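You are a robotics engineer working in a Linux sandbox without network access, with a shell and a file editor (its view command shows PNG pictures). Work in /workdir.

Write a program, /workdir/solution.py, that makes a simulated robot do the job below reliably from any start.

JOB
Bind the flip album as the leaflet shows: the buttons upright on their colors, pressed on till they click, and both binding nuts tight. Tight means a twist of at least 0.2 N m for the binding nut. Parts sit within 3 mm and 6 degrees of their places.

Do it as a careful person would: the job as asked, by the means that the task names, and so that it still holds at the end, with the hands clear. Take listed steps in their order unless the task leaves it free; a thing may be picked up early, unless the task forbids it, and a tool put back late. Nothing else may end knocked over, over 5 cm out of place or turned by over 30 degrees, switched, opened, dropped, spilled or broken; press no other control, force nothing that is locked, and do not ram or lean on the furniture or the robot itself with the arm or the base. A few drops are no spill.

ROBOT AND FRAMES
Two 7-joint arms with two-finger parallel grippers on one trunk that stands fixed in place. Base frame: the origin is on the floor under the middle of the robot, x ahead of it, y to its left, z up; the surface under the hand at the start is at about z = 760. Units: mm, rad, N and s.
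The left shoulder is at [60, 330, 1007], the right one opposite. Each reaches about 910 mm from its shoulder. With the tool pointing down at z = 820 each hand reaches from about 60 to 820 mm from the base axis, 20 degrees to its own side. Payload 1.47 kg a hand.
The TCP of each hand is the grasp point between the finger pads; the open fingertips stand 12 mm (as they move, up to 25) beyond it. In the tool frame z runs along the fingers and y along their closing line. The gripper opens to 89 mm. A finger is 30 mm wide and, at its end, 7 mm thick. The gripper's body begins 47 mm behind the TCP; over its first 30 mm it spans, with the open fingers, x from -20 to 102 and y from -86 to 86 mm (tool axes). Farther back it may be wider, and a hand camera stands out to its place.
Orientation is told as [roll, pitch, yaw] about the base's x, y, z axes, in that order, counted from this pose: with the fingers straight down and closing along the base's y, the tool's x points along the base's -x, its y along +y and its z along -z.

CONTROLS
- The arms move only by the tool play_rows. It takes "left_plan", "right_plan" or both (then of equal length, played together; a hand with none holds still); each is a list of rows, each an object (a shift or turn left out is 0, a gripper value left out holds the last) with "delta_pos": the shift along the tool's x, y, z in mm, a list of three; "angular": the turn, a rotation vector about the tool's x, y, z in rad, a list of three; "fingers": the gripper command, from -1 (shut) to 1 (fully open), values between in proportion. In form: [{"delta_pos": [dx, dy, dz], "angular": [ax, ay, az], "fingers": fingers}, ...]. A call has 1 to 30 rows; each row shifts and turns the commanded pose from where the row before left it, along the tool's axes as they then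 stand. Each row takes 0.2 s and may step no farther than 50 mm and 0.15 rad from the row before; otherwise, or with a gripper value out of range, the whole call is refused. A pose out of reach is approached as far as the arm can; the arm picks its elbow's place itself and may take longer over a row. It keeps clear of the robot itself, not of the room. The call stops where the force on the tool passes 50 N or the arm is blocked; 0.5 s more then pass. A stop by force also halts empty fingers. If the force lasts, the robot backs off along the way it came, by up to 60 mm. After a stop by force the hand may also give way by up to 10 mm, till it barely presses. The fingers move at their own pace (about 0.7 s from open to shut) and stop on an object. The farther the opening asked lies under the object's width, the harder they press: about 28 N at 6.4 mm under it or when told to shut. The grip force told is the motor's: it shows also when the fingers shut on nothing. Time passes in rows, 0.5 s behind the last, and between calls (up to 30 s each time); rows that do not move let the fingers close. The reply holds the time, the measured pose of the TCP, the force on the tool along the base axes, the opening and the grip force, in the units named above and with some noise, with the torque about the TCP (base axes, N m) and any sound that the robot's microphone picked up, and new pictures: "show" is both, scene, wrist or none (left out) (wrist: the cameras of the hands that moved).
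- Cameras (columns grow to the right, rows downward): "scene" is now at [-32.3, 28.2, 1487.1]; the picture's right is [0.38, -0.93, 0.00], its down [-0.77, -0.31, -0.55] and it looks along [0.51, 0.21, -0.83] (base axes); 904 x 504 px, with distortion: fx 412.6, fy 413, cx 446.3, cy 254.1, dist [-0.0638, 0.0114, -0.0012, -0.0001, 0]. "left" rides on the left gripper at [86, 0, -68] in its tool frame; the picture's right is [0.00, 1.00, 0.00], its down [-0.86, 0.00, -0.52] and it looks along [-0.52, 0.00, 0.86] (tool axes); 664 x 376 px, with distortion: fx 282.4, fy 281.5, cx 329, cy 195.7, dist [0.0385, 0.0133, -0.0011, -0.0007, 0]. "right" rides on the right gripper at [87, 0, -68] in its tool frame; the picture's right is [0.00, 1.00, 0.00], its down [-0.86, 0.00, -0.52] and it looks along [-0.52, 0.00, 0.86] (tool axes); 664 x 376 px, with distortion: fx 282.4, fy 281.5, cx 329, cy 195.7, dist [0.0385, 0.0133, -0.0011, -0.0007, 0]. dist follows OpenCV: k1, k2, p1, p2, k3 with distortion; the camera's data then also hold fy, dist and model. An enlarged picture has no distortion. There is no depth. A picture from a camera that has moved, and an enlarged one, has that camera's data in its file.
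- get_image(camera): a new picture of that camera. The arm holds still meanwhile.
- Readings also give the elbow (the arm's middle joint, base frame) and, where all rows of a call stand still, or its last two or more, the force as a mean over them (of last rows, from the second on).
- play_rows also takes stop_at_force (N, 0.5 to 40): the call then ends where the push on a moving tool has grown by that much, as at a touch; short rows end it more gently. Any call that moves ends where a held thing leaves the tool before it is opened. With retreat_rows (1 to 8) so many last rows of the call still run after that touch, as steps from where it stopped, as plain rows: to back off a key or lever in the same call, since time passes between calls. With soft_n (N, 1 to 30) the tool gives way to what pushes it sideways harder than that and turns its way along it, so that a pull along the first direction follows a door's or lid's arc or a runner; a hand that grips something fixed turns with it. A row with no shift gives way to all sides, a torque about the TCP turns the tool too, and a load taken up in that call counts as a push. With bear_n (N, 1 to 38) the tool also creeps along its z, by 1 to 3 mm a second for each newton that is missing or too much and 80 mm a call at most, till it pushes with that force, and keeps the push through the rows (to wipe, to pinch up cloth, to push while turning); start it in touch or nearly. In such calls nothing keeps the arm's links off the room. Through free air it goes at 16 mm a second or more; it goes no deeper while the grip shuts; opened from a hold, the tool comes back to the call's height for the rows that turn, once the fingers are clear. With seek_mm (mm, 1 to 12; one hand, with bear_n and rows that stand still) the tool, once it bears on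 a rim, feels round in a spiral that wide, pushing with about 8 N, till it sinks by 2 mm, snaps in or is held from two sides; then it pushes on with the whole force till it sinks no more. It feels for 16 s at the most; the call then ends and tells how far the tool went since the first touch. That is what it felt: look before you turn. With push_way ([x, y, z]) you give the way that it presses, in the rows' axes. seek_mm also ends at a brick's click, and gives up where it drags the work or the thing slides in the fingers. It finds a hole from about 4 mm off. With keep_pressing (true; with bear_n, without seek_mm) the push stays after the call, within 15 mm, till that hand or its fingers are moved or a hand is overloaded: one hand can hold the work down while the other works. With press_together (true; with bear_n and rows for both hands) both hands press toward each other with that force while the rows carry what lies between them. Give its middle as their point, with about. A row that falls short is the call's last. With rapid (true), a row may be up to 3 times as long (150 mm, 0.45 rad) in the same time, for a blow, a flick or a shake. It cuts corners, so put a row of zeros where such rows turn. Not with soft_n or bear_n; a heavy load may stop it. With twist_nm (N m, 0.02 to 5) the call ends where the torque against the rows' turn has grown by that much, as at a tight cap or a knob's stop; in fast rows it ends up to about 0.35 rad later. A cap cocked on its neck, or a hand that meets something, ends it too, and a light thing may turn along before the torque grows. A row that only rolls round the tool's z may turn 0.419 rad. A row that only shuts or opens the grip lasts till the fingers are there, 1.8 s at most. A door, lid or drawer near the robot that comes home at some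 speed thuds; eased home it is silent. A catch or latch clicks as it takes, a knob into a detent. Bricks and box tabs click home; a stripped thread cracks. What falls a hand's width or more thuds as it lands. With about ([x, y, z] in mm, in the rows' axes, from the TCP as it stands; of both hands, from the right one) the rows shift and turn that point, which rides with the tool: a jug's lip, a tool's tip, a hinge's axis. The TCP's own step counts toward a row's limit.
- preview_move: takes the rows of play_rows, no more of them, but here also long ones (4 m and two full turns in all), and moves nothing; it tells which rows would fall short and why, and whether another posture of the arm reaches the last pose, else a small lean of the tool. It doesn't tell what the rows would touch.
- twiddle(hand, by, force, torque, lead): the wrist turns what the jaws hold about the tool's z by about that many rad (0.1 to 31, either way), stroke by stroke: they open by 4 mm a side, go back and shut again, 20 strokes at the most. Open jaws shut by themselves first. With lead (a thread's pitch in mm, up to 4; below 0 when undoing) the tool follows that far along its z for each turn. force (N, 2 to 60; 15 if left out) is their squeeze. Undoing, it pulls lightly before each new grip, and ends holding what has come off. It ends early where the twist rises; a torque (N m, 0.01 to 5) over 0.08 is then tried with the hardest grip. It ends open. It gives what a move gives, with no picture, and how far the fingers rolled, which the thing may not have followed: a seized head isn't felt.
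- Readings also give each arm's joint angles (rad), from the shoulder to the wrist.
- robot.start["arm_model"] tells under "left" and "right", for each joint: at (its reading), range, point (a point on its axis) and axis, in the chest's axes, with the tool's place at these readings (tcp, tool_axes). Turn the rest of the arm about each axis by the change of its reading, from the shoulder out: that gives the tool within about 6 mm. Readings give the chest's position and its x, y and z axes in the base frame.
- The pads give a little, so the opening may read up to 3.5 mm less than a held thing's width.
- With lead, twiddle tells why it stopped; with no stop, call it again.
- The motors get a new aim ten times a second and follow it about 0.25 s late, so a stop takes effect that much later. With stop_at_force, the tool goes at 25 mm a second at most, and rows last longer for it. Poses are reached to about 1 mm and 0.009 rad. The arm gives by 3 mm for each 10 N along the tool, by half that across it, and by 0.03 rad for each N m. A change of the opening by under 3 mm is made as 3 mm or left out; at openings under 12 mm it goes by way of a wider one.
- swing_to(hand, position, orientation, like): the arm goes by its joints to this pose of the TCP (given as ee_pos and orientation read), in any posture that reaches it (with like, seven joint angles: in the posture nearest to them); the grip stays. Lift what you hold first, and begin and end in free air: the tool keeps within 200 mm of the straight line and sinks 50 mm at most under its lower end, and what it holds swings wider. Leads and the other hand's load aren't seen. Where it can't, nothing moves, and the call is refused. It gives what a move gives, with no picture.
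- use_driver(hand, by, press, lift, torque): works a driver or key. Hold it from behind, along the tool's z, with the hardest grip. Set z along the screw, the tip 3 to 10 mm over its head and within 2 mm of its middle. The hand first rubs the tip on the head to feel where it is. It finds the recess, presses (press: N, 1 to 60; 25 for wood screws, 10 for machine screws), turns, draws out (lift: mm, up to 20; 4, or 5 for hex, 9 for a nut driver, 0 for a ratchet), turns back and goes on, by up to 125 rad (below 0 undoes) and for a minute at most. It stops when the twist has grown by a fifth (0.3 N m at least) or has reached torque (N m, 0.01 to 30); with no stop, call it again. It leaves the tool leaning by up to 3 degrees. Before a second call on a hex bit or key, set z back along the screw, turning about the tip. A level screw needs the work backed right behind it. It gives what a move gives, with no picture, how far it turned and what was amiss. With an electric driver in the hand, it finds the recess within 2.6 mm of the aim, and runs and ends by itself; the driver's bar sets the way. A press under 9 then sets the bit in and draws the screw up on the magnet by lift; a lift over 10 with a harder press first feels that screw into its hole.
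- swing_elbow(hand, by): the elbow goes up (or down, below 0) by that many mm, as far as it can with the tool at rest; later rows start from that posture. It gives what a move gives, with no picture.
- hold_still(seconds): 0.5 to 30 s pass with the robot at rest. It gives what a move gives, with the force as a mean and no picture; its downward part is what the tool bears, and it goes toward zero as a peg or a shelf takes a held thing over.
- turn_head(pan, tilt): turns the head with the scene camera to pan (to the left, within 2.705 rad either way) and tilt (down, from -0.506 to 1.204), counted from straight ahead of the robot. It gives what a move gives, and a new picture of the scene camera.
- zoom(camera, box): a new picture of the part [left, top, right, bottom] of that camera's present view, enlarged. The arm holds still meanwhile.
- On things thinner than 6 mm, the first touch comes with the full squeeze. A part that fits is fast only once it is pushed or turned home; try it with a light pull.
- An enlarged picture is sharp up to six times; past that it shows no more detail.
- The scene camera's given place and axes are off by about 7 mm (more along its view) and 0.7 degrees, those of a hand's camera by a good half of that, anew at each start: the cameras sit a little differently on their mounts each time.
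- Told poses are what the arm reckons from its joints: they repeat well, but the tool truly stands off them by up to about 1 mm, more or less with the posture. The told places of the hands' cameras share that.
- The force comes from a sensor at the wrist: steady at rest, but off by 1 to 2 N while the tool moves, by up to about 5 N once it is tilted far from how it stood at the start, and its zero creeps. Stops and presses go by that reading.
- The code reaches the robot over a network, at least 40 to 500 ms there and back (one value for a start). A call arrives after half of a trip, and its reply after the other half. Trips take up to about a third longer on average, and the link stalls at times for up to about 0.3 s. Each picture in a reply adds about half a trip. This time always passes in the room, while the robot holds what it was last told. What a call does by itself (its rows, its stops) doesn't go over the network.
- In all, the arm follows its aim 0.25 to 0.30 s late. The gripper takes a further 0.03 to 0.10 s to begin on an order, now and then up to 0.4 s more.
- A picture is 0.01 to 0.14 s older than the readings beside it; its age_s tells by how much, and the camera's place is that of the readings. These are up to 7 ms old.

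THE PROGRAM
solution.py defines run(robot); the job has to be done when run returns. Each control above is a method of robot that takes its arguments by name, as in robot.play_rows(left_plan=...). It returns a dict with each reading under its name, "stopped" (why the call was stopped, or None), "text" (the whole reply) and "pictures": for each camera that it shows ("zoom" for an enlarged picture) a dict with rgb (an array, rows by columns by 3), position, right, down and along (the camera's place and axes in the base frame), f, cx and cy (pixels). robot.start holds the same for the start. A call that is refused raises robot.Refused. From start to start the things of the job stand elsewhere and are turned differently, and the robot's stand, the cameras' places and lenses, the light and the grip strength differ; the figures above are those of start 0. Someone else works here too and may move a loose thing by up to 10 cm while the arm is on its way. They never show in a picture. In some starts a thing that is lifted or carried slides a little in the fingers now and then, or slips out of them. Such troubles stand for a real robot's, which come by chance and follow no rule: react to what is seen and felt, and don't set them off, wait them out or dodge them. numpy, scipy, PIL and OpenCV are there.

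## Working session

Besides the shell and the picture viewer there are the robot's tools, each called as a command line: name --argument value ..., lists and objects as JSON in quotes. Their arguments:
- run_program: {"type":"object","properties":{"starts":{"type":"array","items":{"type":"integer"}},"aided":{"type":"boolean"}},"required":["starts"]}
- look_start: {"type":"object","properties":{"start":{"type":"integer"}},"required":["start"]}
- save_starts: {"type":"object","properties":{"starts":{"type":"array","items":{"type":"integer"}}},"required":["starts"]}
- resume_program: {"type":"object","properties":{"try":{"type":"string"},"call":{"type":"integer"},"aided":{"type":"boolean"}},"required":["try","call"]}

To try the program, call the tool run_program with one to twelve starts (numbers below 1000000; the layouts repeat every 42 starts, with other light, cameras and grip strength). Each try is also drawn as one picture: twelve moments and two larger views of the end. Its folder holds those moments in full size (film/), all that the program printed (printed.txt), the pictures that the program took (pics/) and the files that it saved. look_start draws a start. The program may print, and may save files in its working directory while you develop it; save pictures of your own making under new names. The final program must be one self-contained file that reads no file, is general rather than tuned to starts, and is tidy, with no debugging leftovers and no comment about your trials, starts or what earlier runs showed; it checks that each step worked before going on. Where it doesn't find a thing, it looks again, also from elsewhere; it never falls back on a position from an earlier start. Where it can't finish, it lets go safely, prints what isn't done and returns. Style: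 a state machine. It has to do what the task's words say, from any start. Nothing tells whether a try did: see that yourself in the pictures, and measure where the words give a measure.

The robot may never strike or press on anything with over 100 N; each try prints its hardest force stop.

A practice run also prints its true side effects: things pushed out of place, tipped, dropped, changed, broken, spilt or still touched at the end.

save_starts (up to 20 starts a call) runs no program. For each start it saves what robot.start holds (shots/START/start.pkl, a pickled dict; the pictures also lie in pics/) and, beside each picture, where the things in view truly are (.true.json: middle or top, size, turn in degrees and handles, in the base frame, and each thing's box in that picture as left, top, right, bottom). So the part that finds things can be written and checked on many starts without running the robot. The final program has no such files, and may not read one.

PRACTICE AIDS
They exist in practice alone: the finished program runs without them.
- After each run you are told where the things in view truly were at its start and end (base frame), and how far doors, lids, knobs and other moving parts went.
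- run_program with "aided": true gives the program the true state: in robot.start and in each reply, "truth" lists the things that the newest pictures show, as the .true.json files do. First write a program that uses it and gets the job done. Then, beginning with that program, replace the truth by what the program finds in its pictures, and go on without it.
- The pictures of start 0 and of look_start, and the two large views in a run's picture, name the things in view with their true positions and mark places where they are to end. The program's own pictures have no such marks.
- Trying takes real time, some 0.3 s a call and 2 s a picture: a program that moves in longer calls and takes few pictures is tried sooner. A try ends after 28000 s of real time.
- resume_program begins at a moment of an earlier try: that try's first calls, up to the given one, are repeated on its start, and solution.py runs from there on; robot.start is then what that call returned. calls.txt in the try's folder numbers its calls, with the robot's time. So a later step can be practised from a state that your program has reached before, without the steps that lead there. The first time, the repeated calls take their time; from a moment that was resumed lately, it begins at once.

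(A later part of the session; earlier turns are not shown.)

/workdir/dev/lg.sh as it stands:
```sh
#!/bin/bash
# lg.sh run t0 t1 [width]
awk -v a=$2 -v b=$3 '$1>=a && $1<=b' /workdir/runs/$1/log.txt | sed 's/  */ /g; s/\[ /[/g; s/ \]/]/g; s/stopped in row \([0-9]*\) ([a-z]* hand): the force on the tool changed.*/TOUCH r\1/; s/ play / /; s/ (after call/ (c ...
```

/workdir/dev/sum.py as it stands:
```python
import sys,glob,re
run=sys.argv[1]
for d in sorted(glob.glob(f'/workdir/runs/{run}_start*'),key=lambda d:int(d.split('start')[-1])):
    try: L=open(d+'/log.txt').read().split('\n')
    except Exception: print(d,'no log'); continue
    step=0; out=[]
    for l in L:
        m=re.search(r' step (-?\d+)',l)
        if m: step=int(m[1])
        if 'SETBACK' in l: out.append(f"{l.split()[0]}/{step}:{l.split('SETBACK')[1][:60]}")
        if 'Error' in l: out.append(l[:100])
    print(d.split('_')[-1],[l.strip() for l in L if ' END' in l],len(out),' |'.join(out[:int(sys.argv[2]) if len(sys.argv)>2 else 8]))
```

run_program --starts '[49,3,6,11,12,13,17,4]' --aided true

```text
start 49: the program ran to its end; ended at 1229 s after 576 calls; force stops 0; side effects: none; picture: runs/033_start49/film.png
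truly, at the start (base frame, mm): spacer strip middle [487.0, -340.0, 778.0], turned -90.0 degrees; green album page middle [523.0, 145.0, 779.0], turned -90.0 degrees; spacer strip middle [531.0, -340.0, 778.0], turned -90.0 degrees; cream album page middle [627.0, 300.0, 779.0], turned -90.0 degrees; spacer strip middle [575.0, -340.0, 778.0], turned -90.0 degrees; purple album page middle [523.0, -185.0, 779.0], turned -90.0 degrees; spacer strip middle [619.0, -340.0, 778.0], turned -90.0 degrees; orange album page middle [523.0, 300.0, 779.0], turned -90.0 degrees; spacer strip middle [663.0, -340.0, 778.0], turned -90.0 degrees; album front cover middle [627.0, 145.0, 778.0], turned -90.0 degrees; washer middle [495.0, 10.0, 776.0], turned -90.0 degrees; washer middle [495.0, -50.0, 776.0], turned -90.0 degrees; pumpkin button middle [694.0, -181.0, 770.0], turned 145.0 degrees; ghost button middle [457.0, -162.0, 770.0], turned 45.0 degrees; cat button middle [585.0, -212.0, 771.0], turned 28.0 degrees; bat button middle [694.0, -109.0, 770.0], turned -102.0 degrees
truly, at the end (base frame, mm): spacer strip middle [595.0, -21.0, 816.0], turned -90.0 degrees; green album page middle [575.0, -20.0, 791.0], turned -90.0 degrees; spacer strip middle [595.0, -20.0, 800.0], turned -90.0 degrees; cream album page middle [575.0, -21.0, 799.0], turned -90.0 degrees; spacer strip middle [595.0, -21.0, 784.0], turned -90.0 degrees; purple album page middle [574.0, -21.0, 807.0], turned -91.0 degrees; spacer strip middle [595.0, -21.0, 792.0], turned -90.0 degrees; orange album page middle [575.0, -21.0, 815.0], turned -90.0 degrees; spacer strip middle [595.0, -21.0, 808.0], turned -90.0 degrees; album front cover middle [575.0, -21.0, 822.0], turned -90.0 degrees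; washer middle [595.0, 19.0, 823.0], turned -47.0 degrees; washer middle [595.0, -60.0, 823.0], turned 19.0 degrees; pumpkin button middle [562.0, 21.0, 827.0], turned -90.0 degrees; ghost button middle [562.0, -7.0, 827.0], turned -90.0 degrees; cat button middle [562.0, -35.0, 827.0], turned -91.0 degrees; bat button middle [561.0, -63.0, 827.0], turned -91.0 degrees
The album is bound.

start 3: the program ran to its end; ended at 1081 s after 530 calls; force stops 0; side effects: none; picture: runs/033_start3/film.png
truly, at the start (base frame, mm): spacer strip middle [337.0, -90.0, 778.0], turned -90.0 degrees; green album page middle [373.0, 395.0, 779.0], turned -90.0 degrees; spacer strip middle [381.0, -90.0, 778.0], turned -90.0 degrees; cream album page middle [477.0, 550.0, 779.0], turned -90.0 degrees; spacer strip middle [425.0, -90.0, 778.0], turned -90.0 degrees; purple album page middle [373.0, 65.0, 779.0], turned -90.0 degrees; spacer strip middle [469.0, -90.0, 778.0], turned -90.0 degrees; orange album page middle [373.0, 550.0, 779.0], turned -90.0 degrees; spacer strip middle [513.0, -90.0, 778.0], turned -90.0 degrees; album front cover middle [477.0, 395.0, 778.0], turned -90.0 degrees; washer middle [345.0, 260.0, 776.0], turned -90.0 degrees; washer middle [345.0, 200.0, 776.0], turned -90.0 degrees; pumpkin button middle [467.0, 93.0, 771.0], turned -131.0 degrees; ghost button middle [543.0, 88.0, 770.0], turned 115.0 degrees; cat button middle [547.0, 250.0, 768.0], turned -12.0 degrees; bat button middle [505.0, 271.0, 771.0], turned 57.0 degrees
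truly, at the end (base frame, mm): spacer strip middle [445.0, 229.0, 816.0], turned -90.0 degrees; green album page middle [425.0, 230.0, 791.0], turned -91.0 degrees; spacer strip middle [445.0, 229.0, 800.0], turned -90.0 degrees; cream album page middle [425.0, 230.0, 799.0], turned -91.0 degrees; spacer strip middle [445.0, 229.0, 784.0], turned -91.0 degrees; purple album page middle [425.0, 230.0, 807.0], turned -90.0 degrees; spacer strip middle [445.0, 229.0, 792.0], turned -91.0 degrees; orange album page middle [425.0, 230.0, 815.0], turned -91.0 degrees; spacer strip middle [445.0, 229.0, 808.0], turned -90.0 degrees; album front cover middle [425.0, 229.0, 822.0], turned -90.0 degrees; washer middle [446.0, 269.0, 823.0], turned 4.0 degrees; washer middle [445.0, 189.0, 823.0], turned -37.0 degrees; pumpkin button middle [412.0, 271.0, 827.0], turned -90.0 degrees; ghost button middle [412.0, 243.0, 827.0], turned -90.0 degrees; cat button middle [412.0, 215.0, 827.0], turned -89.0 degrees; bat button middle [412.0, 187.0, 827.0], turned -91.0 degrees
The album is bound.

start 6: the program ran to its end; ended at 1129 s after 533 calls; force stops 0; side effects: none; picture: runs/033_start6/film.png
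truly, at the start (base frame, mm): spacer strip middle [437.0, -140.0, 778.0], turned -90.0 degrees; green album page middle [473.0, 345.0, 779.0], turned -90.0 degrees; spacer strip middle [481.0, -140.0, 778.0], turned -90.0 degrees; cream album page middle [577.0, 500.0, 779.0], turned -90.0 degrees; spacer strip middle [525.0, -140.0, 778.0], turned -90.0 degrees; purple album page middle [473.0, 15.0, 779.0], turned -90.0 degrees; spacer strip middle [569.0, -140.0, 778.0], turned -90.0 degrees; orange album page middle [473.0, 500.0, 779.0], turned -90.0 degrees; spacer strip middle [613.0, -140.0, 778.0], turned -90.0 degrees; album front cover middle [577.0, 345.0, 778.0], turned -90.0 degrees; washer middle [445.0, 210.0, 776.0], turned -90.0 degrees; washer middle [445.0, 150.0, 776.0], turned -90.0 degrees; pumpkin button middle [570.0, -3.0, 771.0], turned -147.0 degrees; ghost button middle [523.0, -229.0, 769.0], turned 67.0 degrees; cat button middle [419.0, -52.0, 771.0], turned -81.0 degrees; bat button middle [531.0, 100.0, 771.0], turned 104.0 degrees
truly, at the end (base frame, mm): spacer strip middle [545.0, 180.0, 816.0], turned -90.0 degrees; green album page middle [525.0, 180.0, 791.0], turned -91.0 degrees; spacer strip middle [545.0, 180.0, 800.0], turned -91.0 degrees; cream album page middle [525.0, 180.0, 799.0], turned -91.0 degrees; spacer strip middle [545.0, 180.0, 784.0], turned -91.0 degrees; purple album page middle [525.0, 180.0, 807.0], turned -91.0 degrees; spacer strip middle [545.0, 180.0, 792.0], turned -91.0 degrees; orange album page middle [525.0, 180.0, 815.0], turned -91.0 degrees; spacer strip middle [545.0, 180.0, 808.0], turned -91.0 degrees; album front cover middle [525.0, 180.0, 822.0], turned -90.0 degrees; washer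 middle [545.0, 219.0, 823.0], turned 2.0 degrees; washer middle [545.0, 140.0, 823.0], turned 45.0 degrees; pumpkin button middle [512.0, 222.0, 827.0], turned -90.0 degrees; ghost button middle [512.0, 194.0, 827.0], turned -92.0 degrees; cat button middle [512.0, 166.0, 827.0], turned -91.0 degrees; bat button middle [512.0, 138.0, 827.0], turned -90.0 degrees
The album is bound.

start 11: the program ran to its end; ended at 1124 s after 504 calls; force stops 0; side effects: none; picture: runs/033_start11/film.png
truly, at the start (base frame, mm): spacer strip middle [337.0, -140.0, 778.0], turned -90.0 degrees; green album page middle [373.0, 345.0, 779.0], turned -90.0 degrees; spacer strip middle [381.0, -140.0, 778.0], turned -90.0 degrees; cream album page middle [477.0, 500.0, 779.0], turned -90.0 degrees; spacer strip middle [425.0, -140.0, 778.0], turned -90.0 degrees; purple album page middle [373.0, 15.0, 779.0], turned -90.0 degrees; spacer strip middle [469.0, -140.0, 778.0], turned -90.0 degrees; orange album page middle [373.0, 500.0, 779.0], turned -90.0 degrees; spacer strip middle [513.0, -140.0, 778.0], turned -90.0 degrees; album front cover middle [477.0, 345.0, 778.0], turned -90.0 degrees; washer middle [345.0, 210.0, 776.0], turned -90.0 degrees; washer middle [345.0, 150.0, 776.0], turned -90.0 degrees; pumpkin button middle [422.0, -242.0, 765.0], turned 179.0 degrees; ghost button middle [501.0, 198.0, 771.0], turned 64.0 degrees; cat button middle [304.0, 132.0, 769.0], turned -1.0 degrees; bat button middle [431.0, 4.0, 771.0], turned 59.0 degrees
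truly, at the end (base frame, mm): spacer strip middle [445.0, 179.0, 816.0], turned -91.0 degrees; green album page middle [425.0, 180.0, 791.0], turned -91.0 degrees; spacer strip middle [446.0, 179.0, 800.0], turned -91.0 degrees; cream album page middle [426.0, 180.0, 799.0], turned -91.0 degrees; spacer strip middle [445.0, 180.0, 784.0], turned -90.0 degrees; purple album page middle [425.0, 180.0, 807.0], turned -91.0 degrees; spacer strip middle [445.0, 179.0, 792.0], turned -91.0 degrees; orange album page middle [425.0, 179.0, 815.0], turned -91.0 degrees; spacer strip middle [445.0, 179.0, 808.0], turned -91.0 degrees; album front cover middle [425.0, 179.0, 822.0], turned -90.0 degrees; washer middle [446.0, 219.0, 823.0], turned 52.0 degrees; washer middle [444.0, 139.0, 823.0], turned -99.0 degrees; pumpkin button middle [413.0, 221.0, 827.0], turned -90.0 degrees; ghost button middle [412.0, 193.0, 827.0], turned -90.0 degrees; cat button middle [412.0, 165.0, 827.0], turned -91.0 degrees; bat button middle [412.0, 137.0, 827.0], turned -91.0 degrees
The album is bound.

start 12: the program ran to its end; ended at 1431 s after 564 calls; force stops 0; side effects: none; picture: runs/033_start12/film.png
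truly, at the start (base frame, mm): spacer strip middle [487.0, -140.0, 778.0], turned -90.0 degrees; green album page middle [523.0, 345.0, 779.0], turned -90.0 degrees; spacer strip middle [531.0, -140.0, 778.0], turned -90.0 degrees; cream album page middle [627.0, 500.0, 779.0], turned -90.0 degrees; spacer strip middle [575.0, -140.0, 778.0], turned -90.0 degrees; purple album page middle [523.0, 15.0, 779.0], turned -90.0 degrees; spacer strip middle [619.0, -140.0, 778.0], turned -90.0 degrees; orange album page middle [523.0, 500.0, 779.0], turned -90.0 degrees; spacer strip middle [663.0, -140.0, 778.0], turned -90.0 degrees; album front cover middle [627.0, 345.0, 778.0], turned -90.0 degrees; washer middle [495.0, 210.0, 776.0], turned -90.0 degrees; washer middle [495.0, 150.0, 776.0], turned -90.0 degrees; pumpkin button middle [456.0, 15.0, 770.0], turned 104.0 degrees; ghost button middle [524.0, 113.0, 771.0], turned 122.0 degrees; cat button middle [592.0, -37.0, 771.0], turned 17.0 degrees; bat button middle [694.0, -55.0, 769.0], turned 151.0 degrees
truly, at the end (base frame, mm): spacer strip middle [595.0, 178.0, 808.0], turned -90.0 degrees; green album page middle [575.0, 178.0, 791.0], turned -90.0 degrees; spacer strip middle [595.0, 178.0, 800.0], turned -90.0 degrees; cream album page middle [575.0, 178.0, 799.0], turned -90.0 degrees; spacer strip middle [595.0, 178.0, 784.0], turned -90.0 degrees; purple album page middle [575.0, 178.0, 807.0], turned -90.0 degrees; spacer strip middle [595.0, 178.0, 792.0], turned 90.0 degrees; orange album page middle [575.0, 178.0, 815.0], turned -90.0 degrees; spacer strip middle [595.0, 178.0, 816.0], turned 90.0 degrees; album front cover middle [575.0, 178.0, 822.0], turned -90.0 degrees; washer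 middle [596.0, 217.0, 823.0], turned 31.0 degrees; washer middle [595.0, 138.0, 823.0], turned 52.0 degrees; pumpkin button middle [562.0, 220.0, 827.0], turned -90.0 degrees; ghost button middle [562.0, 192.0, 827.0], turned -90.0 degrees; cat button middle [562.0, 164.0, 827.0], turned -90.0 degrees; bat button middle [562.0, 136.0, 827.0], turned -91.0 degrees
The album is bound.

start 13: the program ran to its end; ended at 1406 s after 734 calls; force stops 0; side effects: none; picture: runs/033_start13/film.png
truly, at the start (base frame, mm): spacer strip middle [537.0, -190.0, 778.0], turned -90.0 degrees; green album page middle [573.0, 295.0, 779.0], turned -90.0 degrees; spacer strip middle [581.0, -190.0, 778.0], turned -90.0 degrees; cream album page middle [677.0, 450.0, 779.0], turned -90.0 degrees; spacer strip middle [625.0, -190.0, 778.0], turned -90.0 degrees; purple album page middle [573.0, -35.0, 779.0], turned -90.0 degrees; spacer strip middle [669.0, -190.0, 778.0], turned -90.0 degrees; orange album page middle [573.0, 450.0, 779.0], turned -90.0 degrees; spacer strip middle [713.0, -190.0, 778.0], turned -90.0 degrees; album front cover middle [677.0, 295.0, 778.0], turned -90.0 degrees; washer middle [545.0, 160.0, 776.0], turned -90.0 degrees; washer middle [545.0, 100.0, 776.0], turned -90.0 degrees; pumpkin button middle [502.0, 200.0, 768.0], turned 111.0 degrees; ghost button middle [665.0, -46.0, 771.0], turned -105.0 degrees; cat button middle [557.0, 61.0, 771.0], turned -39.0 degrees; bat button middle [504.0, -186.0, 769.0], turned 167.0 degrees
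truly, at the end (base frame, mm): spacer strip middle [645.0, 129.0, 792.0], turned -90.0 degrees; green album page middle [625.0, 130.0, 791.0], turned -90.0 degrees; spacer strip middle [645.0, 129.0, 784.0], turned 90.0 degrees; cream album page middle [625.0, 130.0, 799.0], turned -90.0 degrees; spacer strip middle [645.0, 130.0, 800.0], turned -91.0 degrees; purple album page middle [625.0, 129.0, 807.0], turned -90.0 degrees; spacer strip middle [645.0, 130.0, 808.0], turned 90.0 degrees; orange album page middle [625.0, 130.0, 815.0], turned -90.0 degrees; spacer strip middle [645.0, 129.0, 816.0], turned 90.0 degrees; album front cover middle [626.0, 130.0, 822.0], turned -91.0 degrees; washer middle [645.0, 170.0, 823.0], turned 60.0 degrees; washer middle [645.0, 89.0, 824.0], turned 55.0 degrees; pumpkin button middle [613.0, 172.0, 827.0], turned -89.0 degrees; ghost button middle [613.0, 144.0, 827.0], turned -89.0 degrees; cat button middle [612.0, 116.0, 827.0], turned -90.0 degrees; bat button middle [612.0, 88.0, 827.0], turned -90.0 degrees
Not done: nut

start 17: the program ran to its end; ended at 1658 s after 679 calls; force stops 0; side effects: none; picture: runs/033_start17/film.png
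truly, at the start (base frame, mm): spacer strip middle [537.0, -240.0, 778.0], turned -90.0 degrees; green album page middle [573.0, 245.0, 779.0], turned -90.0 degrees; spacer strip middle [581.0, -240.0, 778.0], turned -90.0 degrees; cream album page middle [677.0, 400.0, 779.0], turned -90.0 degrees; spacer strip middle [625.0, -240.0, 778.0], turned -90.0 degrees; purple album page middle [573.0, -85.0, 779.0], turned -90.0 degrees; spacer strip middle [669.0, -240.0, 778.0], turned -90.0 degrees; orange album page middle [573.0, 400.0, 779.0], turned -90.0 degrees; spacer strip middle [713.0, -240.0, 778.0], turned -90.0 degrees; album front cover middle [677.0, 245.0, 778.0], turned -90.0 degrees; washer middle [545.0, 110.0, 776.0], turned -90.0 degrees; washer middle [545.0, 50.0, 776.0], turned -90.0 degrees; pumpkin button middle [757.0, -254.0, 765.0], turned -123.0 degrees; ghost button middle [671.0, -330.0, 769.0], turned -83.0 degrees; cat button middle [645.0, -103.0, 771.0], turned 23.0 degrees; bat button middle [643.0, -153.0, 771.0], turned -133.0 degrees
truly, at the end (base frame, mm): spacer strip middle [645.0, 79.0, 816.0], turned 90.0 degrees; green album page middle [625.0, 79.0, 791.0], turned -90.0 degrees; spacer strip middle [645.0, 79.0, 800.0], turned 89.0 degrees; cream album page middle [625.0, 80.0, 799.0], turned -91.0 degrees; spacer strip middle [645.0, 79.0, 784.0], turned 90.0 degrees; purple album page middle [625.0, 79.0, 807.0], turned -90.0 degrees; spacer strip middle [645.0, 79.0, 792.0], turned 89.0 degrees; orange album page middle [625.0, 79.0, 815.0], turned -90.0 degrees; spacer strip middle [645.0, 79.0, 808.0], turned 90.0 degrees; album front cover middle [625.0, 79.0, 822.0], turned -90.0 degrees; washer middle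 [645.0, 119.0, 823.0], turned 46.0 degrees; washer middle [645.0, 38.0, 823.0], turned -3.0 degrees; pumpkin button middle [612.0, 121.0, 827.0], turned -91.0 degrees; ghost button middle [612.0, 93.0, 827.0], turned -91.0 degrees; cat button middle [612.0, 65.0, 826.0], turned -91.0 degrees; bat button middle [612.0, 37.0, 826.0], turned -91.0 degrees
The album is bound.

start 4: the program ran to its end; ended at 1169 s after 554 calls; force stops 0; side effects: none; picture: runs/033_start4/film.png
truly, at the start (base frame, mm): spacer strip middle [387.0, -90.0, 778.0], turned -90.0 degrees; green album page middle [423.0, 395.0, 779.0], turned -90.0 degrees; spacer strip middle [431.0, -90.0, 778.0], turned -90.0 degrees; cream album page middle [527.0, 550.0, 779.0], turned -90.0 degrees; spacer strip middle [475.0, -90.0, 778.0], turned -90.0 degrees; purple album page middle [423.0, 65.0, 779.0], turned -90.0 degrees; spacer strip middle [519.0, -90.0, 778.0], turned -90.0 degrees; orange album page middle [423.0, 550.0, 779.0], turned -90.0 degrees; spacer strip middle [563.0, -90.0, 778.0], turned -90.0 degrees; album front cover middle [527.0, 395.0, 778.0], turned -90.0 degrees; washer middle [395.0, 260.0, 776.0], turned -90.0 degrees; washer middle [395.0, 200.0, 776.0], turned -90.0 degrees; pumpkin button middle [388.0, 300.0, 771.0], turned -39.0 degrees; ghost button middle [604.0, 252.0, 765.0], turned 1.0 degrees; cat button middle [549.0, 252.0, 771.0], turned -47.0 degrees; bat button middle [589.0, 37.0, 771.0], turned 146.0 degrees
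truly, at the end (base frame, mm): spacer strip middle [496.0, 230.0, 816.0], turned -91.0 degrees; green album page middle [476.0, 230.0, 791.0], turned -90.0 degrees; spacer strip middle [495.0, 230.0, 800.0], turned -91.0 degrees; cream album page middle [475.0, 230.0, 799.0], turned -91.0 degrees; spacer strip middle [496.0, 230.0, 784.0], turned -90.0 degrees; purple album page middle [475.0, 230.0, 807.0], turned -91.0 degrees; spacer strip middle [496.0, 230.0, 792.0], turned -90.0 degrees; orange album page middle [475.0, 230.0, 815.0], turned -91.0 degrees; spacer strip middle [495.0, 230.0, 808.0], turned -91.0 degrees; album front cover middle [476.0, 230.0, 822.0], turned -91.0 degrees; washer middle [496.0, 270.0, 823.0], turned -1.0 degrees; washer middle [495.0, 190.0, 823.0], turned 54.0 degrees; pumpkin button middle [463.0, 272.0, 827.0], turned -91.0 degrees; ghost button middle [463.0, 244.0, 827.0], turned -92.0 degrees; cat button middle [463.0, 216.0, 827.0], turned -91.0 degrees; bat button middle [462.0, 188.0, 827.0], turned -92.0 degrees
The album is bound.
```

```bash
cd /workdir; python dev/sum.py 033 30; for d in runs/033_start*; do echo -n "$d peak Tz: "; awk '/TIGHTEN/{if(m)printf "%s ", m; m=0} /Tz/{for(i=1;i<NF;i++) if($i=="Tz" && $(i+1)>m) m=$(i+1)} END{print m}' $d/log.txt; done; cat runs/033_start*/log.txt | grep -o " q \[[^]]*\]" | tr -d '[]q' | awk '{if($1>m)m=$1; if($1<n)n=$1} END{print "q1 range",n,m}'
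```

```text
start3 ['1081.1 END 18'] 1 631.4/14: the washer did not go on
start4 ['1169.3 END 18'] 4 379.1/8: the spacer did not go on |745.5/16: the nut did not go on |942.3/17: the fingers did not get hold of the nut |949.5/17: the nut is not where it was seen
start6 ['1128.8 END 18'] 1 947.2/17: the nut did not go on
start11 ['1124.2 END 18'] 1 678.0/15: the washer did not go on
start12 ['1430.3 END 18'] 0 
start13 ['1405.6 END 17'] 9 846.3/16: the nut slipped out of the fingers |1126.0/17: the nut slipped out of the fingers |1154.9/17: the nut is not where it was seen |1213.5/17: the nut did not go on |1235.8/17: the nut did not go on |1256.7/17: the nut did not go on |1330.8/17: the nut is not in its place |1374.2/17: the nut is nowhere to be seen |1401.8/17: the nut is nowhere to be seen
start17 ['1657.8 END 18'] 8 537.3/8: the spacer did not go on |566.2/8: the spacer did not go on |595.5/8: the spacer did not go on |625.3/8: the spacer did not go on |654.7/8: the spacer did not go on |683.8/8: the spacer did not go on |713.8/8: the spacer did not go on |743.4/8: the spacer did not go on
start49 ['1229.2 END 18'] 0 
runs/033_start11 peak Tz: 0.03 0.28 0.31
runs/033_start12 peak Tz: 0.02 0.25 0.24
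runs/033_start13 peak Tz: 0.03 0.26 0.02
runs/033_start17 peak Tz: 0.05 0.35 0.32
runs/033_start3 peak Tz: 0.03 0.28 0.3
runs/033_start4 peak Tz: 0.04 0.32 0.3
runs/033_start49 peak Tz: 0.02 0.28 0.27
runs/033_start6 peak Tz: 0.27 0.29
q1 range -3. 1.3
```

```bash
cd /workdir; dev/lg.sh 033_start13 1095 1410 200 | grep -v "CHOOSE\|RECOVER" | sed 's/ Tz .*//' | cut -c1-170 | head -150
```

```text
 1095.2 c561 l 1 [645.4 168.9 860.1] [0. 0. 1.76] F [0.2 -1.9 2.4] w 24.5 24.0
 1096.0 c562 l 1 [645.3 169.2 860.] [0. 0. 1.69] F [-0.1 -1.6 3.2] w 24.8 23.4
 1096.8 c563 l 1 [645.3 169.6 860.] [0. 0. 1.61] F [0.2 -0.5 3.9] w 24.8 24.1
 1097.6 c564 l 1 [645.2 169.3 859.9] [0. 0. 1.53] F [-0.1 -0.3 3.6] w 24.8 24.0
 1098.5 c565 l 1 [645.2 169.3 859.8] [0. 0. 1.44] F [0.6 -0.9 3.] w 24.8 24.5
 1099.3 c566 l 1 [644.9 168.5 859.7] [0. 0. 1.37] F [0.7 -0.9 1.4] w 24.8 24.1
 1100.3 c567 l 1 [644.8 168.5 859.7] [0. 0. 1.36] F [1.1 -0.6 0.6] w 36.4 0.0
 1101.3 c568 l 2 [645.1 168.8 872.] [0. 0. 1.36] F [0.7 -0.3 0.6] w 36.4 0.1
 1101.3 CHECK step 16 (c 568)
 1103.0 c569 swin l 0 [644.9 168.4 871.3] [0. -0. 1.36] F [0.8 -0.3 0.1] w 36.4 0.0 q [-2.7 -0.6 2.9]
 1104.7 c570 l 5 [648.8 188. 951.5] [0. 0. 1.36] F [0.7 -0.5 0.2] w 69.7 0.1
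 1104.7 measure#91 nut 0.84 shift [-0.86 -1.46 2.63] turn [-0.08 0.15 4.72] [644.08 167.71 844.83] yaw 4.6 lean [-0.1 0.1] 
 1104.7 plan nut left binds gap 12 w 24.8 G [0. 0. 15.85] yaw 15.0 lean [0. 0.] tool [660.17 18.27 802.74] yaw 11.6 lean [0. 0.] goal [644.72 89.17 842.2] yaw -75.2 lean 
 1104.7 LOOK step 17 (c 571)
 1107.3 c572 l 8 [677. 27.8 895.7] [0.01 -0. 0.46] F [0.9 -0.7 0.2] w 69.7 0.0
 1107.3 measure#92 nut 0.90 shift [1.81 1.16 -1.76] turn [0.1 0.15 1.61] [661.97 19.43 785.13] yaw -1.8 lean [0.1 0.1] 
 1107.3 plan nut left binds gap 12 w 24.8 G [0. 0. 15.85] yaw 0.0 lean [0. 0.] tool [661.33 19.16 802.73] yaw -1.8 lean [0. 0.] goal [644.72 89.17 842.2] yaw -60.2 lean [
 1107.3 PICK step 17 (c 573)
 1108.7 c574 swin l 0 [677.2 27.5 896.] [0.01 -0. 0.46] F [0.8 -0.9 0.2] w 69.7 0.0 q [-2.5 -0.9 2.7]
 1110.7 c575 l 5 [661.8 18.8 850.9] [0. -0. -0.04] F [0.8 -0.9 0.5] w 36.4 0.1
 1113.3 c576 l 9 3.0 [661.8 19. 823.6] [0. -0. -0.03] F [0.9 -0.5 0.4] w 36.4 0.1
 1115.5 c577 l 8 3.0 [662.3 18.7 812.9] [0. -0. -0.03] F [0.8 -0.9 0.6] w 36.4 0.0
 1118.1 c578 l 9 3.0 [661.8 18.9 801.5] [0. -0. -0.03] F [0.8 -0.4 0.5] w 36.4 0.0
 1119.1 c579 l 1 [661.8 18.9 801.5] [0. -0. -0.03] F [0.9 -0.4 0.6] w 24.8 18.5
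 1120.3 c580 l 3 [662. 18.8 813.] [0. -0. -0.03] F [0.9 -0.6 -0.1] w 24.8 19.0
 1120.3 CARRY step 17 (c 580)
 1121.4 c581 swin l 0 [661.9 19.6 813.4] [0. -0. -0.03] F [0.7 -0.5 -0.2] w 24.8 19.2 q [-2.5 -0.9 2.9]
 1126.0 c582 l 30 [653.7 53.5 859.3] [-0. 0. 2.65] F [0.4 -0.5 0.6] w 17.3 0.0 q [-2.2 -1. 2.2]
 1126.0 !! SETBACK the nut slipped out of the fingers
 1126.9 c583 l 1 [653.4 53.5 866.4] [-0. 0. 2.65] F [0.7 -0.7 0.5] w 17.3 0.0
 1128.3 c584 swin l 0 [653.6 53.5 866.5] [-0. 0. 2.65] F [0.3 -1. 0.7] w 17.3 0.0 q [-2.5 -0.8 2.8]
 1134.2 c585 l 26 [328.3 539.6 1061.2] [0. 0. -2.53] F [0.9 -0.6 0.9] w 17.3 0.0 q [-2.7 0.8 2.4]
 1134.2 SEARCH step 17 (c 585)
 1140.4 c586 l 26 [654.2 33.2 957.] [0. 0. -1.57] F [0.5 -0.4 0.7] w 70.0 0.0 q [-2.4 -0.8 2.6]
 1140.4 sightings#93 1 of 1 missing []
 1140.4 nut 0.73 [32.02 -113.33 14.14] yaw 2.0 lean [2.9 1.2]
 1140.4 plan nut left binds gap 12 w 24.8 G [0. 0. 15.85] yaw 0.0 lean [0. 0.] tool [656.25 17.19 802.72] yaw 1.9 lean [2.9 1.2] goal [644.72 89.17 842.2] yaw -60.2 lean 
 1140.4 LOOK step 17 (c 587)
 1141.9 c588 swin l 0 [654. 33.9 956.1] [0. 0. -1.57] F [0.6 -0.5 0.9] w 70.0 0.0 q [-2.5 -0.8 2.8]
 1148.6 c589 l 30 [672.8 21.3 906.1] [-0. 0. 0.72] F [0.7 -0.3 0.5] w 70.0 0.1 q [-2.4 -0.9 2.6]
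 1150.2 c590 l 5 [676.6 19.5 897.3] [0. 0. 0.03] F [0.7 -0.8 0.6] w 70.0 0.0
 1150.2 measure#94 nut 0.60 shift [-3.02 -5.53 -7.09] turn [0.35 0.16 -1.7] [652.9 12.47 779.79] yaw 0.2 lean [3.3 1.4] 
 1151.7 c592 swin l 0 [676.2 18.8 898.1] [0. 0. 0.03] F [0.8 -0.8 0.7] w 70.0 0.2 q [-2.5 -0.9 2.8]
 1154.9 c593 l 13 [654.9 37.6 898.3] [-0. 0. 1.6] F [1.1 -0.4 0.7] w 70.0 0.0 q [-2.3 -0.9 2.4]
 1154.9 measure#95 nut 0.45 shift [-1.17 -12.37 3.98] turn [-3.48 -1.03 -2.17] [654.75 5.64 790.86] yaw -0.3 lean [-0.5 0.1] 
 1154.9 !! SETBACK the nut is not where it was seen
 1156.4 c595 swin l 0 [654.8 37.8 898.] [-0. -0. 1.6] F [0.5 -0.4 0.7] w 70.0 0.1 q [-2.5 -0.8 2.8]
 1162.2 c596 l 26 [329.1 539.2 1061.4] [0. 0.01 2.72] F [1.3 -0.8 0.6] w 70.0 0.0 q [-2.7 0.8 2.4]
 1162.2 SEARCH step 17 (c 596)
 1168.1 c597 l 26 [656.7 37.8 956.4] [0. -0.01 1.57] F [1. 0. 0.8] w 70.0 0.1 q [-2.4 -0.8 2.6]
 1168.1 sightings#96 0 of 1 missing ['nut']
 1169.5 c599 swin l 0 [657.4 41. 955.2] [0. -0.01 1.58] F [2. 1.5 0.5] w 70.0 0.1 q [-2.5 -0.8 2.8]
 1175.4 c600 l 26 [328.6 539.5 1058.1] [0. 0. 2.69] F [0.7 -0.6 1.] w 70.0 0.1 q [-2.7 0.8 2.4]
 1175.4 sightings#97 1 of 1 missing []
 1175.4 nut 0.71 [18.8 -117.72 22.41] yaw 0.8 lean [0.1 1.1]
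 1175.4 plan nut left binds gap 12 w 24.8 G [0. 0. 15.85] yaw 0.0 lean [0. 0.] tool [643.99 10.71 802.76] yaw 0.7 lean [0. 0.] goal [644.72 89.17 842.2] yaw -60.2 lean [0
 1175.4 LOOK step 17 (c 605)
 1183.6 c606 l 27 [665.4 11.2 894.2] [0. 0. 0.02] F [0.8 0.1 0.1] w 70.0 0.0 q [-2.3 -1. 2.5]
 1183.6 measure#101 nut 0.84 shift [10.04 1.41 -10.9] turn [0.33 -0.04 -0.86] [654.03 12.12 776.] yaw -0.1 lean [0.3 -0.] 
 1183.6 plan nut left binds gap 12 w 24.8 G [0. 0. 15.85] yaw 30.0 lean [0. 0.] tool [654.03 12.12 791.86] yaw 29.9 lean [0. 0.] goal [644.72 89.17 842.2] yaw -90.2 lean 
 1183.6 PICK step 17 (c 607)
 1184.9 c608 swin l 0 [664.8 10.6 894.6] [0. 0. 0.02] F [1.1 -0.5 0.7] w 70.0 0.0 q [-2.4 -0.9 2.6]
 1187.0 c609 l 5 [653.8 12.3 822.4] [0. -0. 0.52] F [1.1 -0.6 0.4] w 36.7 0.1
 1189.2 c610 l 8 3.0 [653.8 12.2 814.2] [0. -0. 0.52] F [0.9 -0.6 0.7] w 36.7 0.1
 1191.4 c611 l 8 3.0 [653.6 12.2 803.6] [-0. 0. 0.52] F [0.9 -0.3 0.5] w 36.7 0.0
 1193.8 c612 l 9 3.0 [653.8 12.2 791.8] [-0. 0. 0.52] F [0.9 -0.5 0.5] w 36.7 0.1
 1194.8 c613 l 1 [653.8 12.3 791.8] [-0. 0. 0.52] F [0.6 -0.3 0.5] w 24.8 18.7
 1196.1 c614 l 3 [653.3 12.1 804.5] [-0. 0. 0.52] F [1.2 -0.6 0.2] w 24.8 18.7
 1196.1 CARRY step 17 (c 614)
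 1197.4 c615 swin l 0 [653.2 12.1 804.6] [-0. 0. 0.52] F [1.1 -0.3 0.] w 24.8 18.5 q [-2.6 -0.9 3.]
 1204.0 c616 l 30 [645.9 69.9 871.4] [0. 0. -1.75] F [1. -0.5 0.1] w 24.8 18.9 q [-2.1 -1. 2.]
 1205.6 c617 l 5 [644.6 79.5 880.] [-0. -0. -1.05] F [0.3 -0.8 0.1] w 24.8 18.6
 1205.6 ALIGN step 17 (c 617)
 1205.6 measure#102 nut 0.80 shift [0.05 -0. -1.53] turn [0.13 0.11 -0.15] [644.69 79.36 862.67] yaw -90.4 lean [0. -0.2] 
 1205.6 mark#103 0.89 shift [-0.45 -0.12 0.]
 1205.6 album shift [-0.45 -0.12 0.] [624.38 129.1 778.] yaw -0.2 lean [0. 0.]
 1205.6 INSERT step 17 (c 619)
 1207.3 c620 l 1 [644.3 89.4 880.5] [-0. -0. -1.04] F [1.2 -0.8 0.2] w 24.8 18.8
 1209.5 c621 l 8 3.0 [643.9 89.2 874.9] [-0. -0. -1.05] F [1. -0.6 0.5] w 24.8 18.8
 1211.1 c622 l 5 3.0 [644.1 89.1 871.5] [-0. -0. -1.04] F [1.1 -0.5 0.2] w 24.8 18.6
 1213.5 c623 l 9 3.0 [643.9 89.2 864.4] [-0. -0. -1.05] F [0.8 -0.4 0.1] w 24.8 18.6
 1213.5 !! SETBACK the nut did not go on
 1215.0 c624 l 4 [644.3 89.9 889.2] [-0. -0. -1.05] F [0.4 -0.5 -0.2] w 24.8 18.7
 1216.7 c625 swin l 0 [644.6 89.5 890.2] [-0.01 -0. -1.05] F [0.4 -0.3 0.] w 24.8 18.7 q [-2.6 -0.6 2.9]
 1222.3 c626 l 25 [330.4 541.4 1059.5] [-0.01 0. -0.49] F [1. -0.3 -0.1] w 24.8 18.8 q [-2.7 0.7 2.4]
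 1222.3 CARRY step 17 (c 626)
 1228.0 c627 l 25 [646.4 79.6 882.5] [-0.01 -0.01 -1.04] F [1.2 -0.4 0.9] w 24.8 18.4 q [-2.4 -0.7 2.6]
 1228.0 ALIGN step 17 (c 627)
 1228.0 measure#104 nut 0.79 shift [-0.05 0.04 -0.04] turn [-0.05 0.04 0.02] [646.39 79.42 865.14] yaw -89.7 lean [-0.2 0.] 
 1228.0 mark#105 0.90 shift [1.41 -0.7 0.]
 1228.0 album shift [1.41 -0.7 0.] [625.79 128.4 778.] yaw -0.2 lean [0. 0.]
 1228.0 INSERT step 17 (c 629)
 1229.5 c630 l 1 [646.2 88.5 882.1] [-0.01 0. -1.05] F [1.3 -0.7 0.] w 24.8 19.2
 1232.0 c631 l 9 3.0 [646.1 88.4 874.7] [-0.01 0. -1.05] F [0.9 -0.8 -0.2] w 24.8 19.2
 1233.6 c632 l 5 3.0 [646.1 87.8 872.1] [-0.01 -0.01 -1.05] F [1. -0.4 -0.3] w 24.8 18.9
 1235.8 c633 l 8 3.0 [645.9 88.4 863.3] [-0.01 -0.01 -1.05] F [0.8 -0.8 0.] w 24.8 18.6
 1235.8 !! SETBACK the nut did not go on
 1237.2 c634 l 4 [645.9 88.4 890.2] [-0.01 -0.01 -1.05] F [1.1 -0.2 -0.3] w 24.8 18.7
 1242.9 c635 l 25 [329.4 539.1 1059.2] [0.01 -0. -0.48] F [1.4 -0.7 0.1] w 24.8 18.6 q [-2.7 0.8 2.4]
 1242.9 CARRY step 17 (c 635)
 1248.5 c636 l 25 [644.3 74.2 881.6] [-0. 0. -1.04] F [1.8 -0.3 0.] w 24.8 18.6 q [-2.3 -0.7 2.6]
 1248.5 ALIGN step 17 (c 636)
 1248.5 measure#106 nut 0.78 shift [-0.03 0.06 -0.25] turn [-0.09 0. -7.55] [644.28 74.22 863.99] yaw -97.5 lean [0.3 0.1] 
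 1248.5 mark#107 0.89 shift [-1.15 0.55 0.]
 1248.5 album shift [-1.15 0.55 0.] [624.64 128.95 778.] yaw -0.2 lean [0. 0.]
 1248.5 INSERT step 17 (c 638)
 1250.2 c639 l 2 [644.8 87.2 881.5] [-0. -0. -0.92] F [1.1 -0.5 0.] w 24.8 18.5
 1252.7 c640 l 9 3.0 [645.1 87.3 875.1] [-0. -0. -0.92] F [0.9 -0.2 0.1] w 24.8 18.1
 1254.3 c641 l 5 3.0 [645. 87.4 871.5] [-0. -0. -0.92] F [1. -0.5 -0.3] w 24.8 18.8
 1256.7 c642 l 9 3.0 [645. 87.5 864.6] [-0. -0. -0.92] F [1.1 -0.7 -0.2] w 24.8 17.7
 1256.7 !! SETBACK the nut did not go on
 1258.1 c643 l 4 [644.3 88.1 889.6] [-0. -0. -0.92] F [1.1 -0.4 -0.2] w 24.8 18.6
 1259.2 c644 swin l 0 [644.4 87.7 889.6] [-0. -0. -0.92] F [1. -0.5 -0.1] w 24.8 18.3 q [-2.4 -0.7 2.7]
 1264.8 c645 l 25 [330. 540.9 1059.1] [-0. -0.01 -0.48] F [1.1 -0.2 -0.1] w 24.8 18.2 q [-2.7 0.8 2.4]
 1264.8 CARRY step 17 (c 645)
 1270.5 c646 l 25 [644.7 75.2 883.5] [-0. 0. -0.91] F [1.5 -0.4 0.2] w 24.8 18.7 q [-2.3 -0.7 2.5]
 1270.5 ALIGN step 17 (c 646)
 1270.5 measure#108 nut 0.80 shift [-0.04 0.07 0.04] turn [-0.02 -0.1 -0.14] [644.63 75.29 865.93] yaw -90.1 lean [0.1 0.1] 
 1270.5 mark#109 0.87 shift [0.62 0.49 0.]
 1270.5 album shift [0.62 0.49 0.] [625.26 129.44 778.] yaw -0.2 lean [0. 0.]
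 1270.5 INSERT step 17 (c 648)
 1272.2 c649 l 2 [644.7 89.6 883.7] [-0. 0. -0.91] F [1.3 -0.6 0.2] w 24.8 18.3
 1274.4 c650 l 8 3.0 [645.3 89.9 875.4] [-0. 0. -0.91] F [1. -0.1 0.1] w 24.8 18.2
 1276.0 c651 l 5 3.0 [645.3 89.8 872.2] [-0. 0. -0.91] F [1. -0.4 -0.1] w 24.8 18.3
 1278.3 c652 l 8 3.0 [645.3 90.7 865.] [-0. 0. -0.91] F [1.3 -0.6 0.1] w 24.8 18.2
 1278.3 START_NUT step 17 (c 652)
 1284.9 c653 l 30 [645.6 91.5 864.7] [-0. 0. 1.24] F [1.3 -0.5 0.3] w 24.8 18.7 q [-2.4 -0.7 2.6]
 1286.5 c654 l 5 [645.3 90.9 865.3] [-0.01 0. 0.55] F [1.5 -0.7 0.3] w 24.8 18.2
 1287.5 c655 l 1 [645.5 91. 865.4] [-0.01 0. 0.55] F [1.4 -0.9 0.7] w 28.8 0.1
 1287.5 TIGHTEN step 17 (c 655)
 1288.6 c656 swin l 0 [645.5 91.1 865.3] [-0.01 0. 0.55] F [1.3 -0.5 0.3] w 28.8 0.0 q [-2.5 -0.7 2.8]
 1292.6 c657 l 17 [644.9 89.6 884.9] [-0. 0. 2.76] F [0.8 -0.9 0.3] w 36.7 0.0 q [-2.2 -0.8 2.2]
 1295.0 c658 l 9 3.0 [645.3 89.4 860.3] [-0. 0.01 2.76] F [1.2 -0.7 0.5] w 36.7 0.0
 1297.5 c659 twid l 0 [645.2 89. 860.3] [0. 0.01 2.76] F [1.1 -0.3 0.6] w 0.0 19.0
 1298.7 c660 l 1 [645.2 89. 860.4] [0. 0.01 2.76] F [1. -0.4 0.6] w 36.7 0.1
 1299.5 c661 l 1 [645.2 89.9 860.3] [0.01 -0. 2.76] F [0.8 -0.1 0.6] w 36.7 0.0
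 1300.7 c662 l 1 [645.2 89.9 860.3] [0.01 -0. 2.76] F [1.1 -0.3 0.6] w 0.0 19.2
 1302.0 c663 l 1 [645.2 89.9 860.3] [0.01 -0. 2.76] F [1.2 -0.3 0.5] w 36.7 0.0
 1302.8 c664 l 1 [645.3 89.9 860.3] [0.01 -0. 2.76] F [1. -0.4 0.5] w 36.7 0.1
 1305.5 c665 twid l 0 [645.3 89.9 860.3] [0.01 -0. 2.76] F [1. -0.2 0.6] w 0.0 19.3
 1306.8 c666 l 1 [645.2 89.9 860.3] [0.01 -0. 2.76] F [1. -0.2 0.6] w 36.7 0.0
 1307.7 c667 l 1 [645.3 89. 860.6] [-0.01 0. 2.75] F [1. -0.4 0.5] w 36.7 0.1
 1308.9 c668 l 1 [645.4 89.1 859.5] [-0.01 0. 2.75] F [1.1 -0.3 0.6] w 0.0 19.3
 1310.1 c669 l 1 [645.4 89.1 859.6] [-0.01 0. 2.75] F [1. -0.6 0.6] w 36.7 0.1
 1310.9 c670 l 1 [645.4 89.1 859.6] [-0.01 0. 2.75] F [1.1 -0.5 0.6] w 36.7 0.0
 1313.3 c671 twid l 0 [645.4 89.1 859.6] [-0.01 0. 2.76] F [1.1 -0.5 0.7] w 0.0 19.2
 1314.6 c672 l 1 [645.4 89.1 859.6] [-0.01 0. 2.76] F [1. -0.4 0.5] w 36.7 0.0
 1315.4 c673 l 1 [645.2 89.6 860.] [0.01 -0. 2.76] F [1.1 -0.4 0.5] w 36.7 0.0
 1316.6 c674 l 1 [645.2 89.6 859.9] [0.01 -0. 2.76] F [1.4 -0.3 0.7] w 0.0 19.3
 1317.6 c675 l 1 [645.2 89.6 860.] [0.01 -0. 2.76] F [1.3 -0.5 0.7] w 36.7 0.1
```

View /workdir/runs/033_start13/film.png

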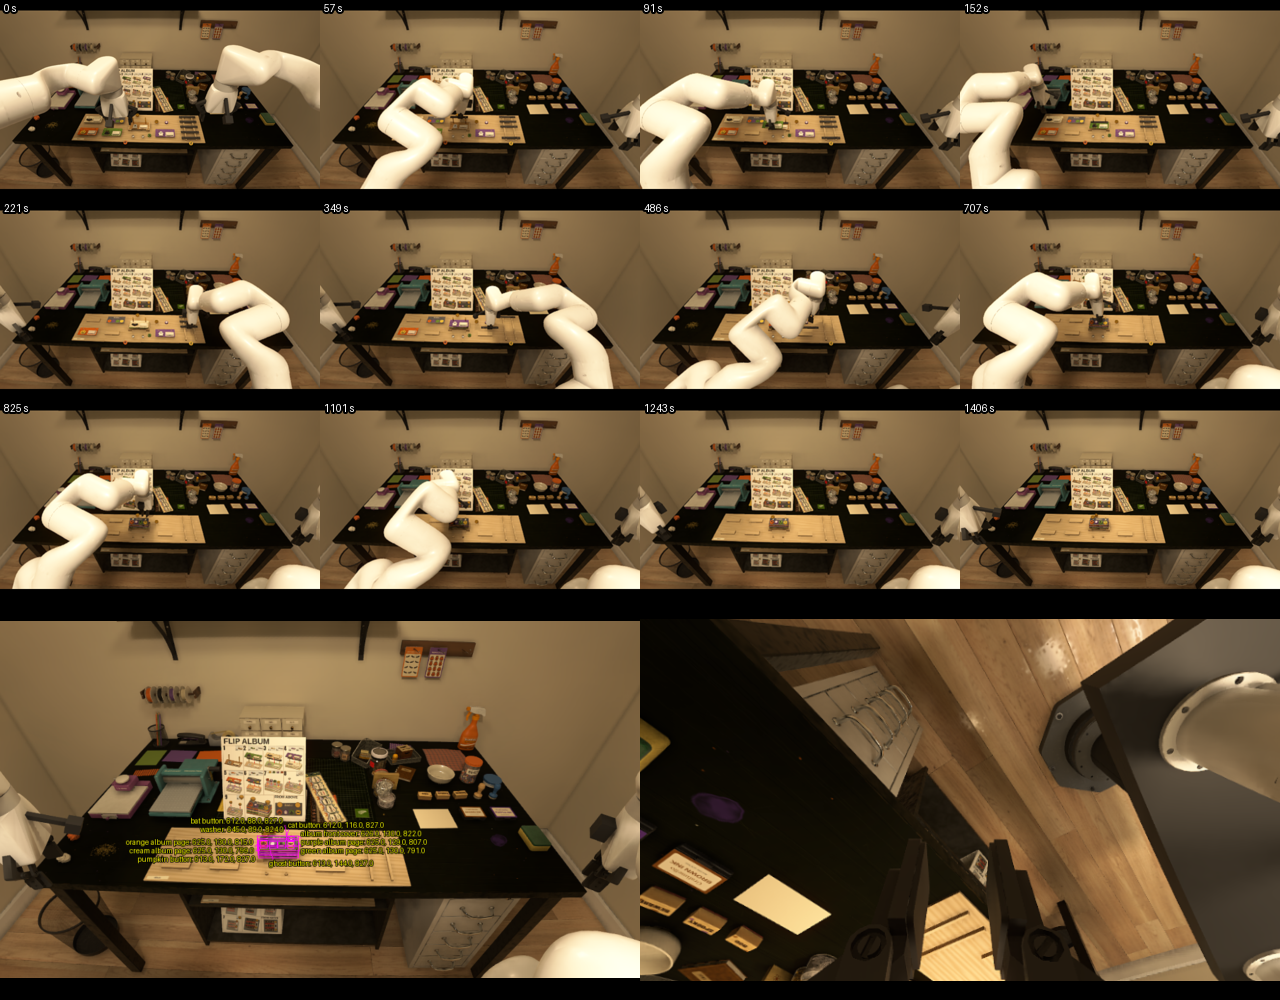

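```bash
cd /workdir; for d in runs/033_start*; do echo -n "$d: "; grep " q \[" $d/log.txt | sed 's/  */ /g; s/\[ /[/g' | awk '{for(i=1;i<NF;i++) if($i=="q"){q=substr($(i+1),2)+0; w=(q>2||q<-2); if(w!=s[$4]){printf "%s:%s:%s(%s %s %s) ", $1,$3,$4,$(i+1),$(i+2),$(i+3); s[$4]=w}}} END{print ""}'; done; dev/lg.sh 033_start13 835 905 170 | grep -v "CHOOSE\|RECOVER\|plan\| c[0-9]" ; cat dev/sv.py; cd dev; python sv.py 033_start13 93 94 95 101 102 104
```

```text
runs/033_start11: 
runs/033_start12: 
runs/033_start13: 485.8:play:l([-2.1 -1.1 2.2]) 712.9:play:l([-1.9 -0.9 2.4]) 714.6:swin:l([-2.2 -0.8 3.) 726.8:swin:l([-1.9 -0.8 2.8]) 730.8:play:l([-2.2 -0.6 2.4]) 981.9:play:l([-2. -1.1 1.9]) 1103.0:swin:l([-2.7 -0.6 2.9]) 1357.4:play:l([-2. -0.6 2.7]) 1360.6:swin:l([-2.1 -0.7 2.8]) 1386.6:play:l([-2. -0.6 2.6]) 1389.0:swin:l([-2.1 -0.7 2.8]) 
runs/033_start17: 217.0:play:r([-2.5 0.9 2.3]) 329.0:play:r([-1.8 -0.8 2.) 331.8:swin:r([-2.4 -0.4 2.9]) 
runs/033_start3: 
runs/033_start4: 576.6:play:l([-2.4 1. 2.3]) 639.9:play:l([-1.6 1. 1.9]) 
runs/033_start49: 801.8:play:r([-2.5 0.9 2.3]) 
runs/033_start6: 
 843.6 CARRY step 16 (c 477)
 846.3 !! SETBACK the nut slipped out of the fingers
 853.2 SEARCH step 16 (c 481)
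 859.0 sightings#86 1 of 1 missing []
 859.0 nut 0.66 [94.06 26.69 19.87] yaw -1.7 lean [0.1 -0.8]
 859.0 LOOK step 16 (c 483)
 866.9 measure#87 nut 0.78 shift [-0.31 -2.83 -1.83] turn [0.05 -0.02 0.19] [717.62 152.48 785.04] yaw -1.6 lean [0.1 -0.] 
 866.9 PICK step 16 (c 486)
 881.2 CARRY step 16 (c 493)
 891.3 ALIGN step 16 (c 496)
 891.3 measure#88 nut 0.88 shift [0.01 0.08 -1.85] turn [0.21 0.15 0.28] [654.26 170.27 862.44] yaw -60.4 lean [0.3 -0.2] 
 891.3 mark#89 0.80 shift [-0.08 0.27 -0.]
 891.3 mark#90 0.86 shift [0.14 -0.36 -0.]
 891.3 album shift [0.42 -0.83 -0.92] [624.82 129.22 778.] yaw -0.2 lean [0. 0.]
 891.3 INSERT step 16 (c 499)
 899.7 START_NUT step 16 (c 503)
"""sv.py run ids... : draw kept views"""
from lib import *
KINDS={k.name:k for k in [BACK_COVER,*SHEETS,*BUTTONS,SPACER,WASHER,NUT]}
def views(run): return pickle.load(open(f'/workdir/runs/{run}/views.pkl','rb'))
def mk(d):
    v=View.__new__(View); v.rgb=cv2.imdecode(d['jpg'],1); v.hidden=cv2.imdecode(d['hidden'],0); v.camera=d['camera']; v.f=d['f']; v.centre=d['centre']
    v.size=np.array(v.rgb.shape[1::-1]); v.tone=toned(v.rgb,1.0); return v
def bench_of(d):
    b=Bench(levelled(d['album'],BOARD_Z)); b.album=d['album']; b.done=d['done']; return b
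def picture(d,T=None):
    v=mk(d); T=d['T'][1] if T is None else T
    if d['tag']=='mark': im=draw(v,T,lambda _,e:globals()[d['kind']](e))
    elif d['kind']=='chart': im=(255*(v.rgb/255.)**0.7).astype(np.uint8)
    else: im=draw(v,T,lambda _,e:KINDS[d['kind']].outline(e))
    im[(v.hidden>0)&(cv2.erode(v.hidden,np.ones((3,3)))==0)]=(255,0,255)
    return im
if __name__=='__main__':
    ims=[]
    for a in sys.argv[1:]:
        if '_' in a: V=views(a)
        else: ims.append(picture(V[int(a)]))
    grid(ims,2)
```

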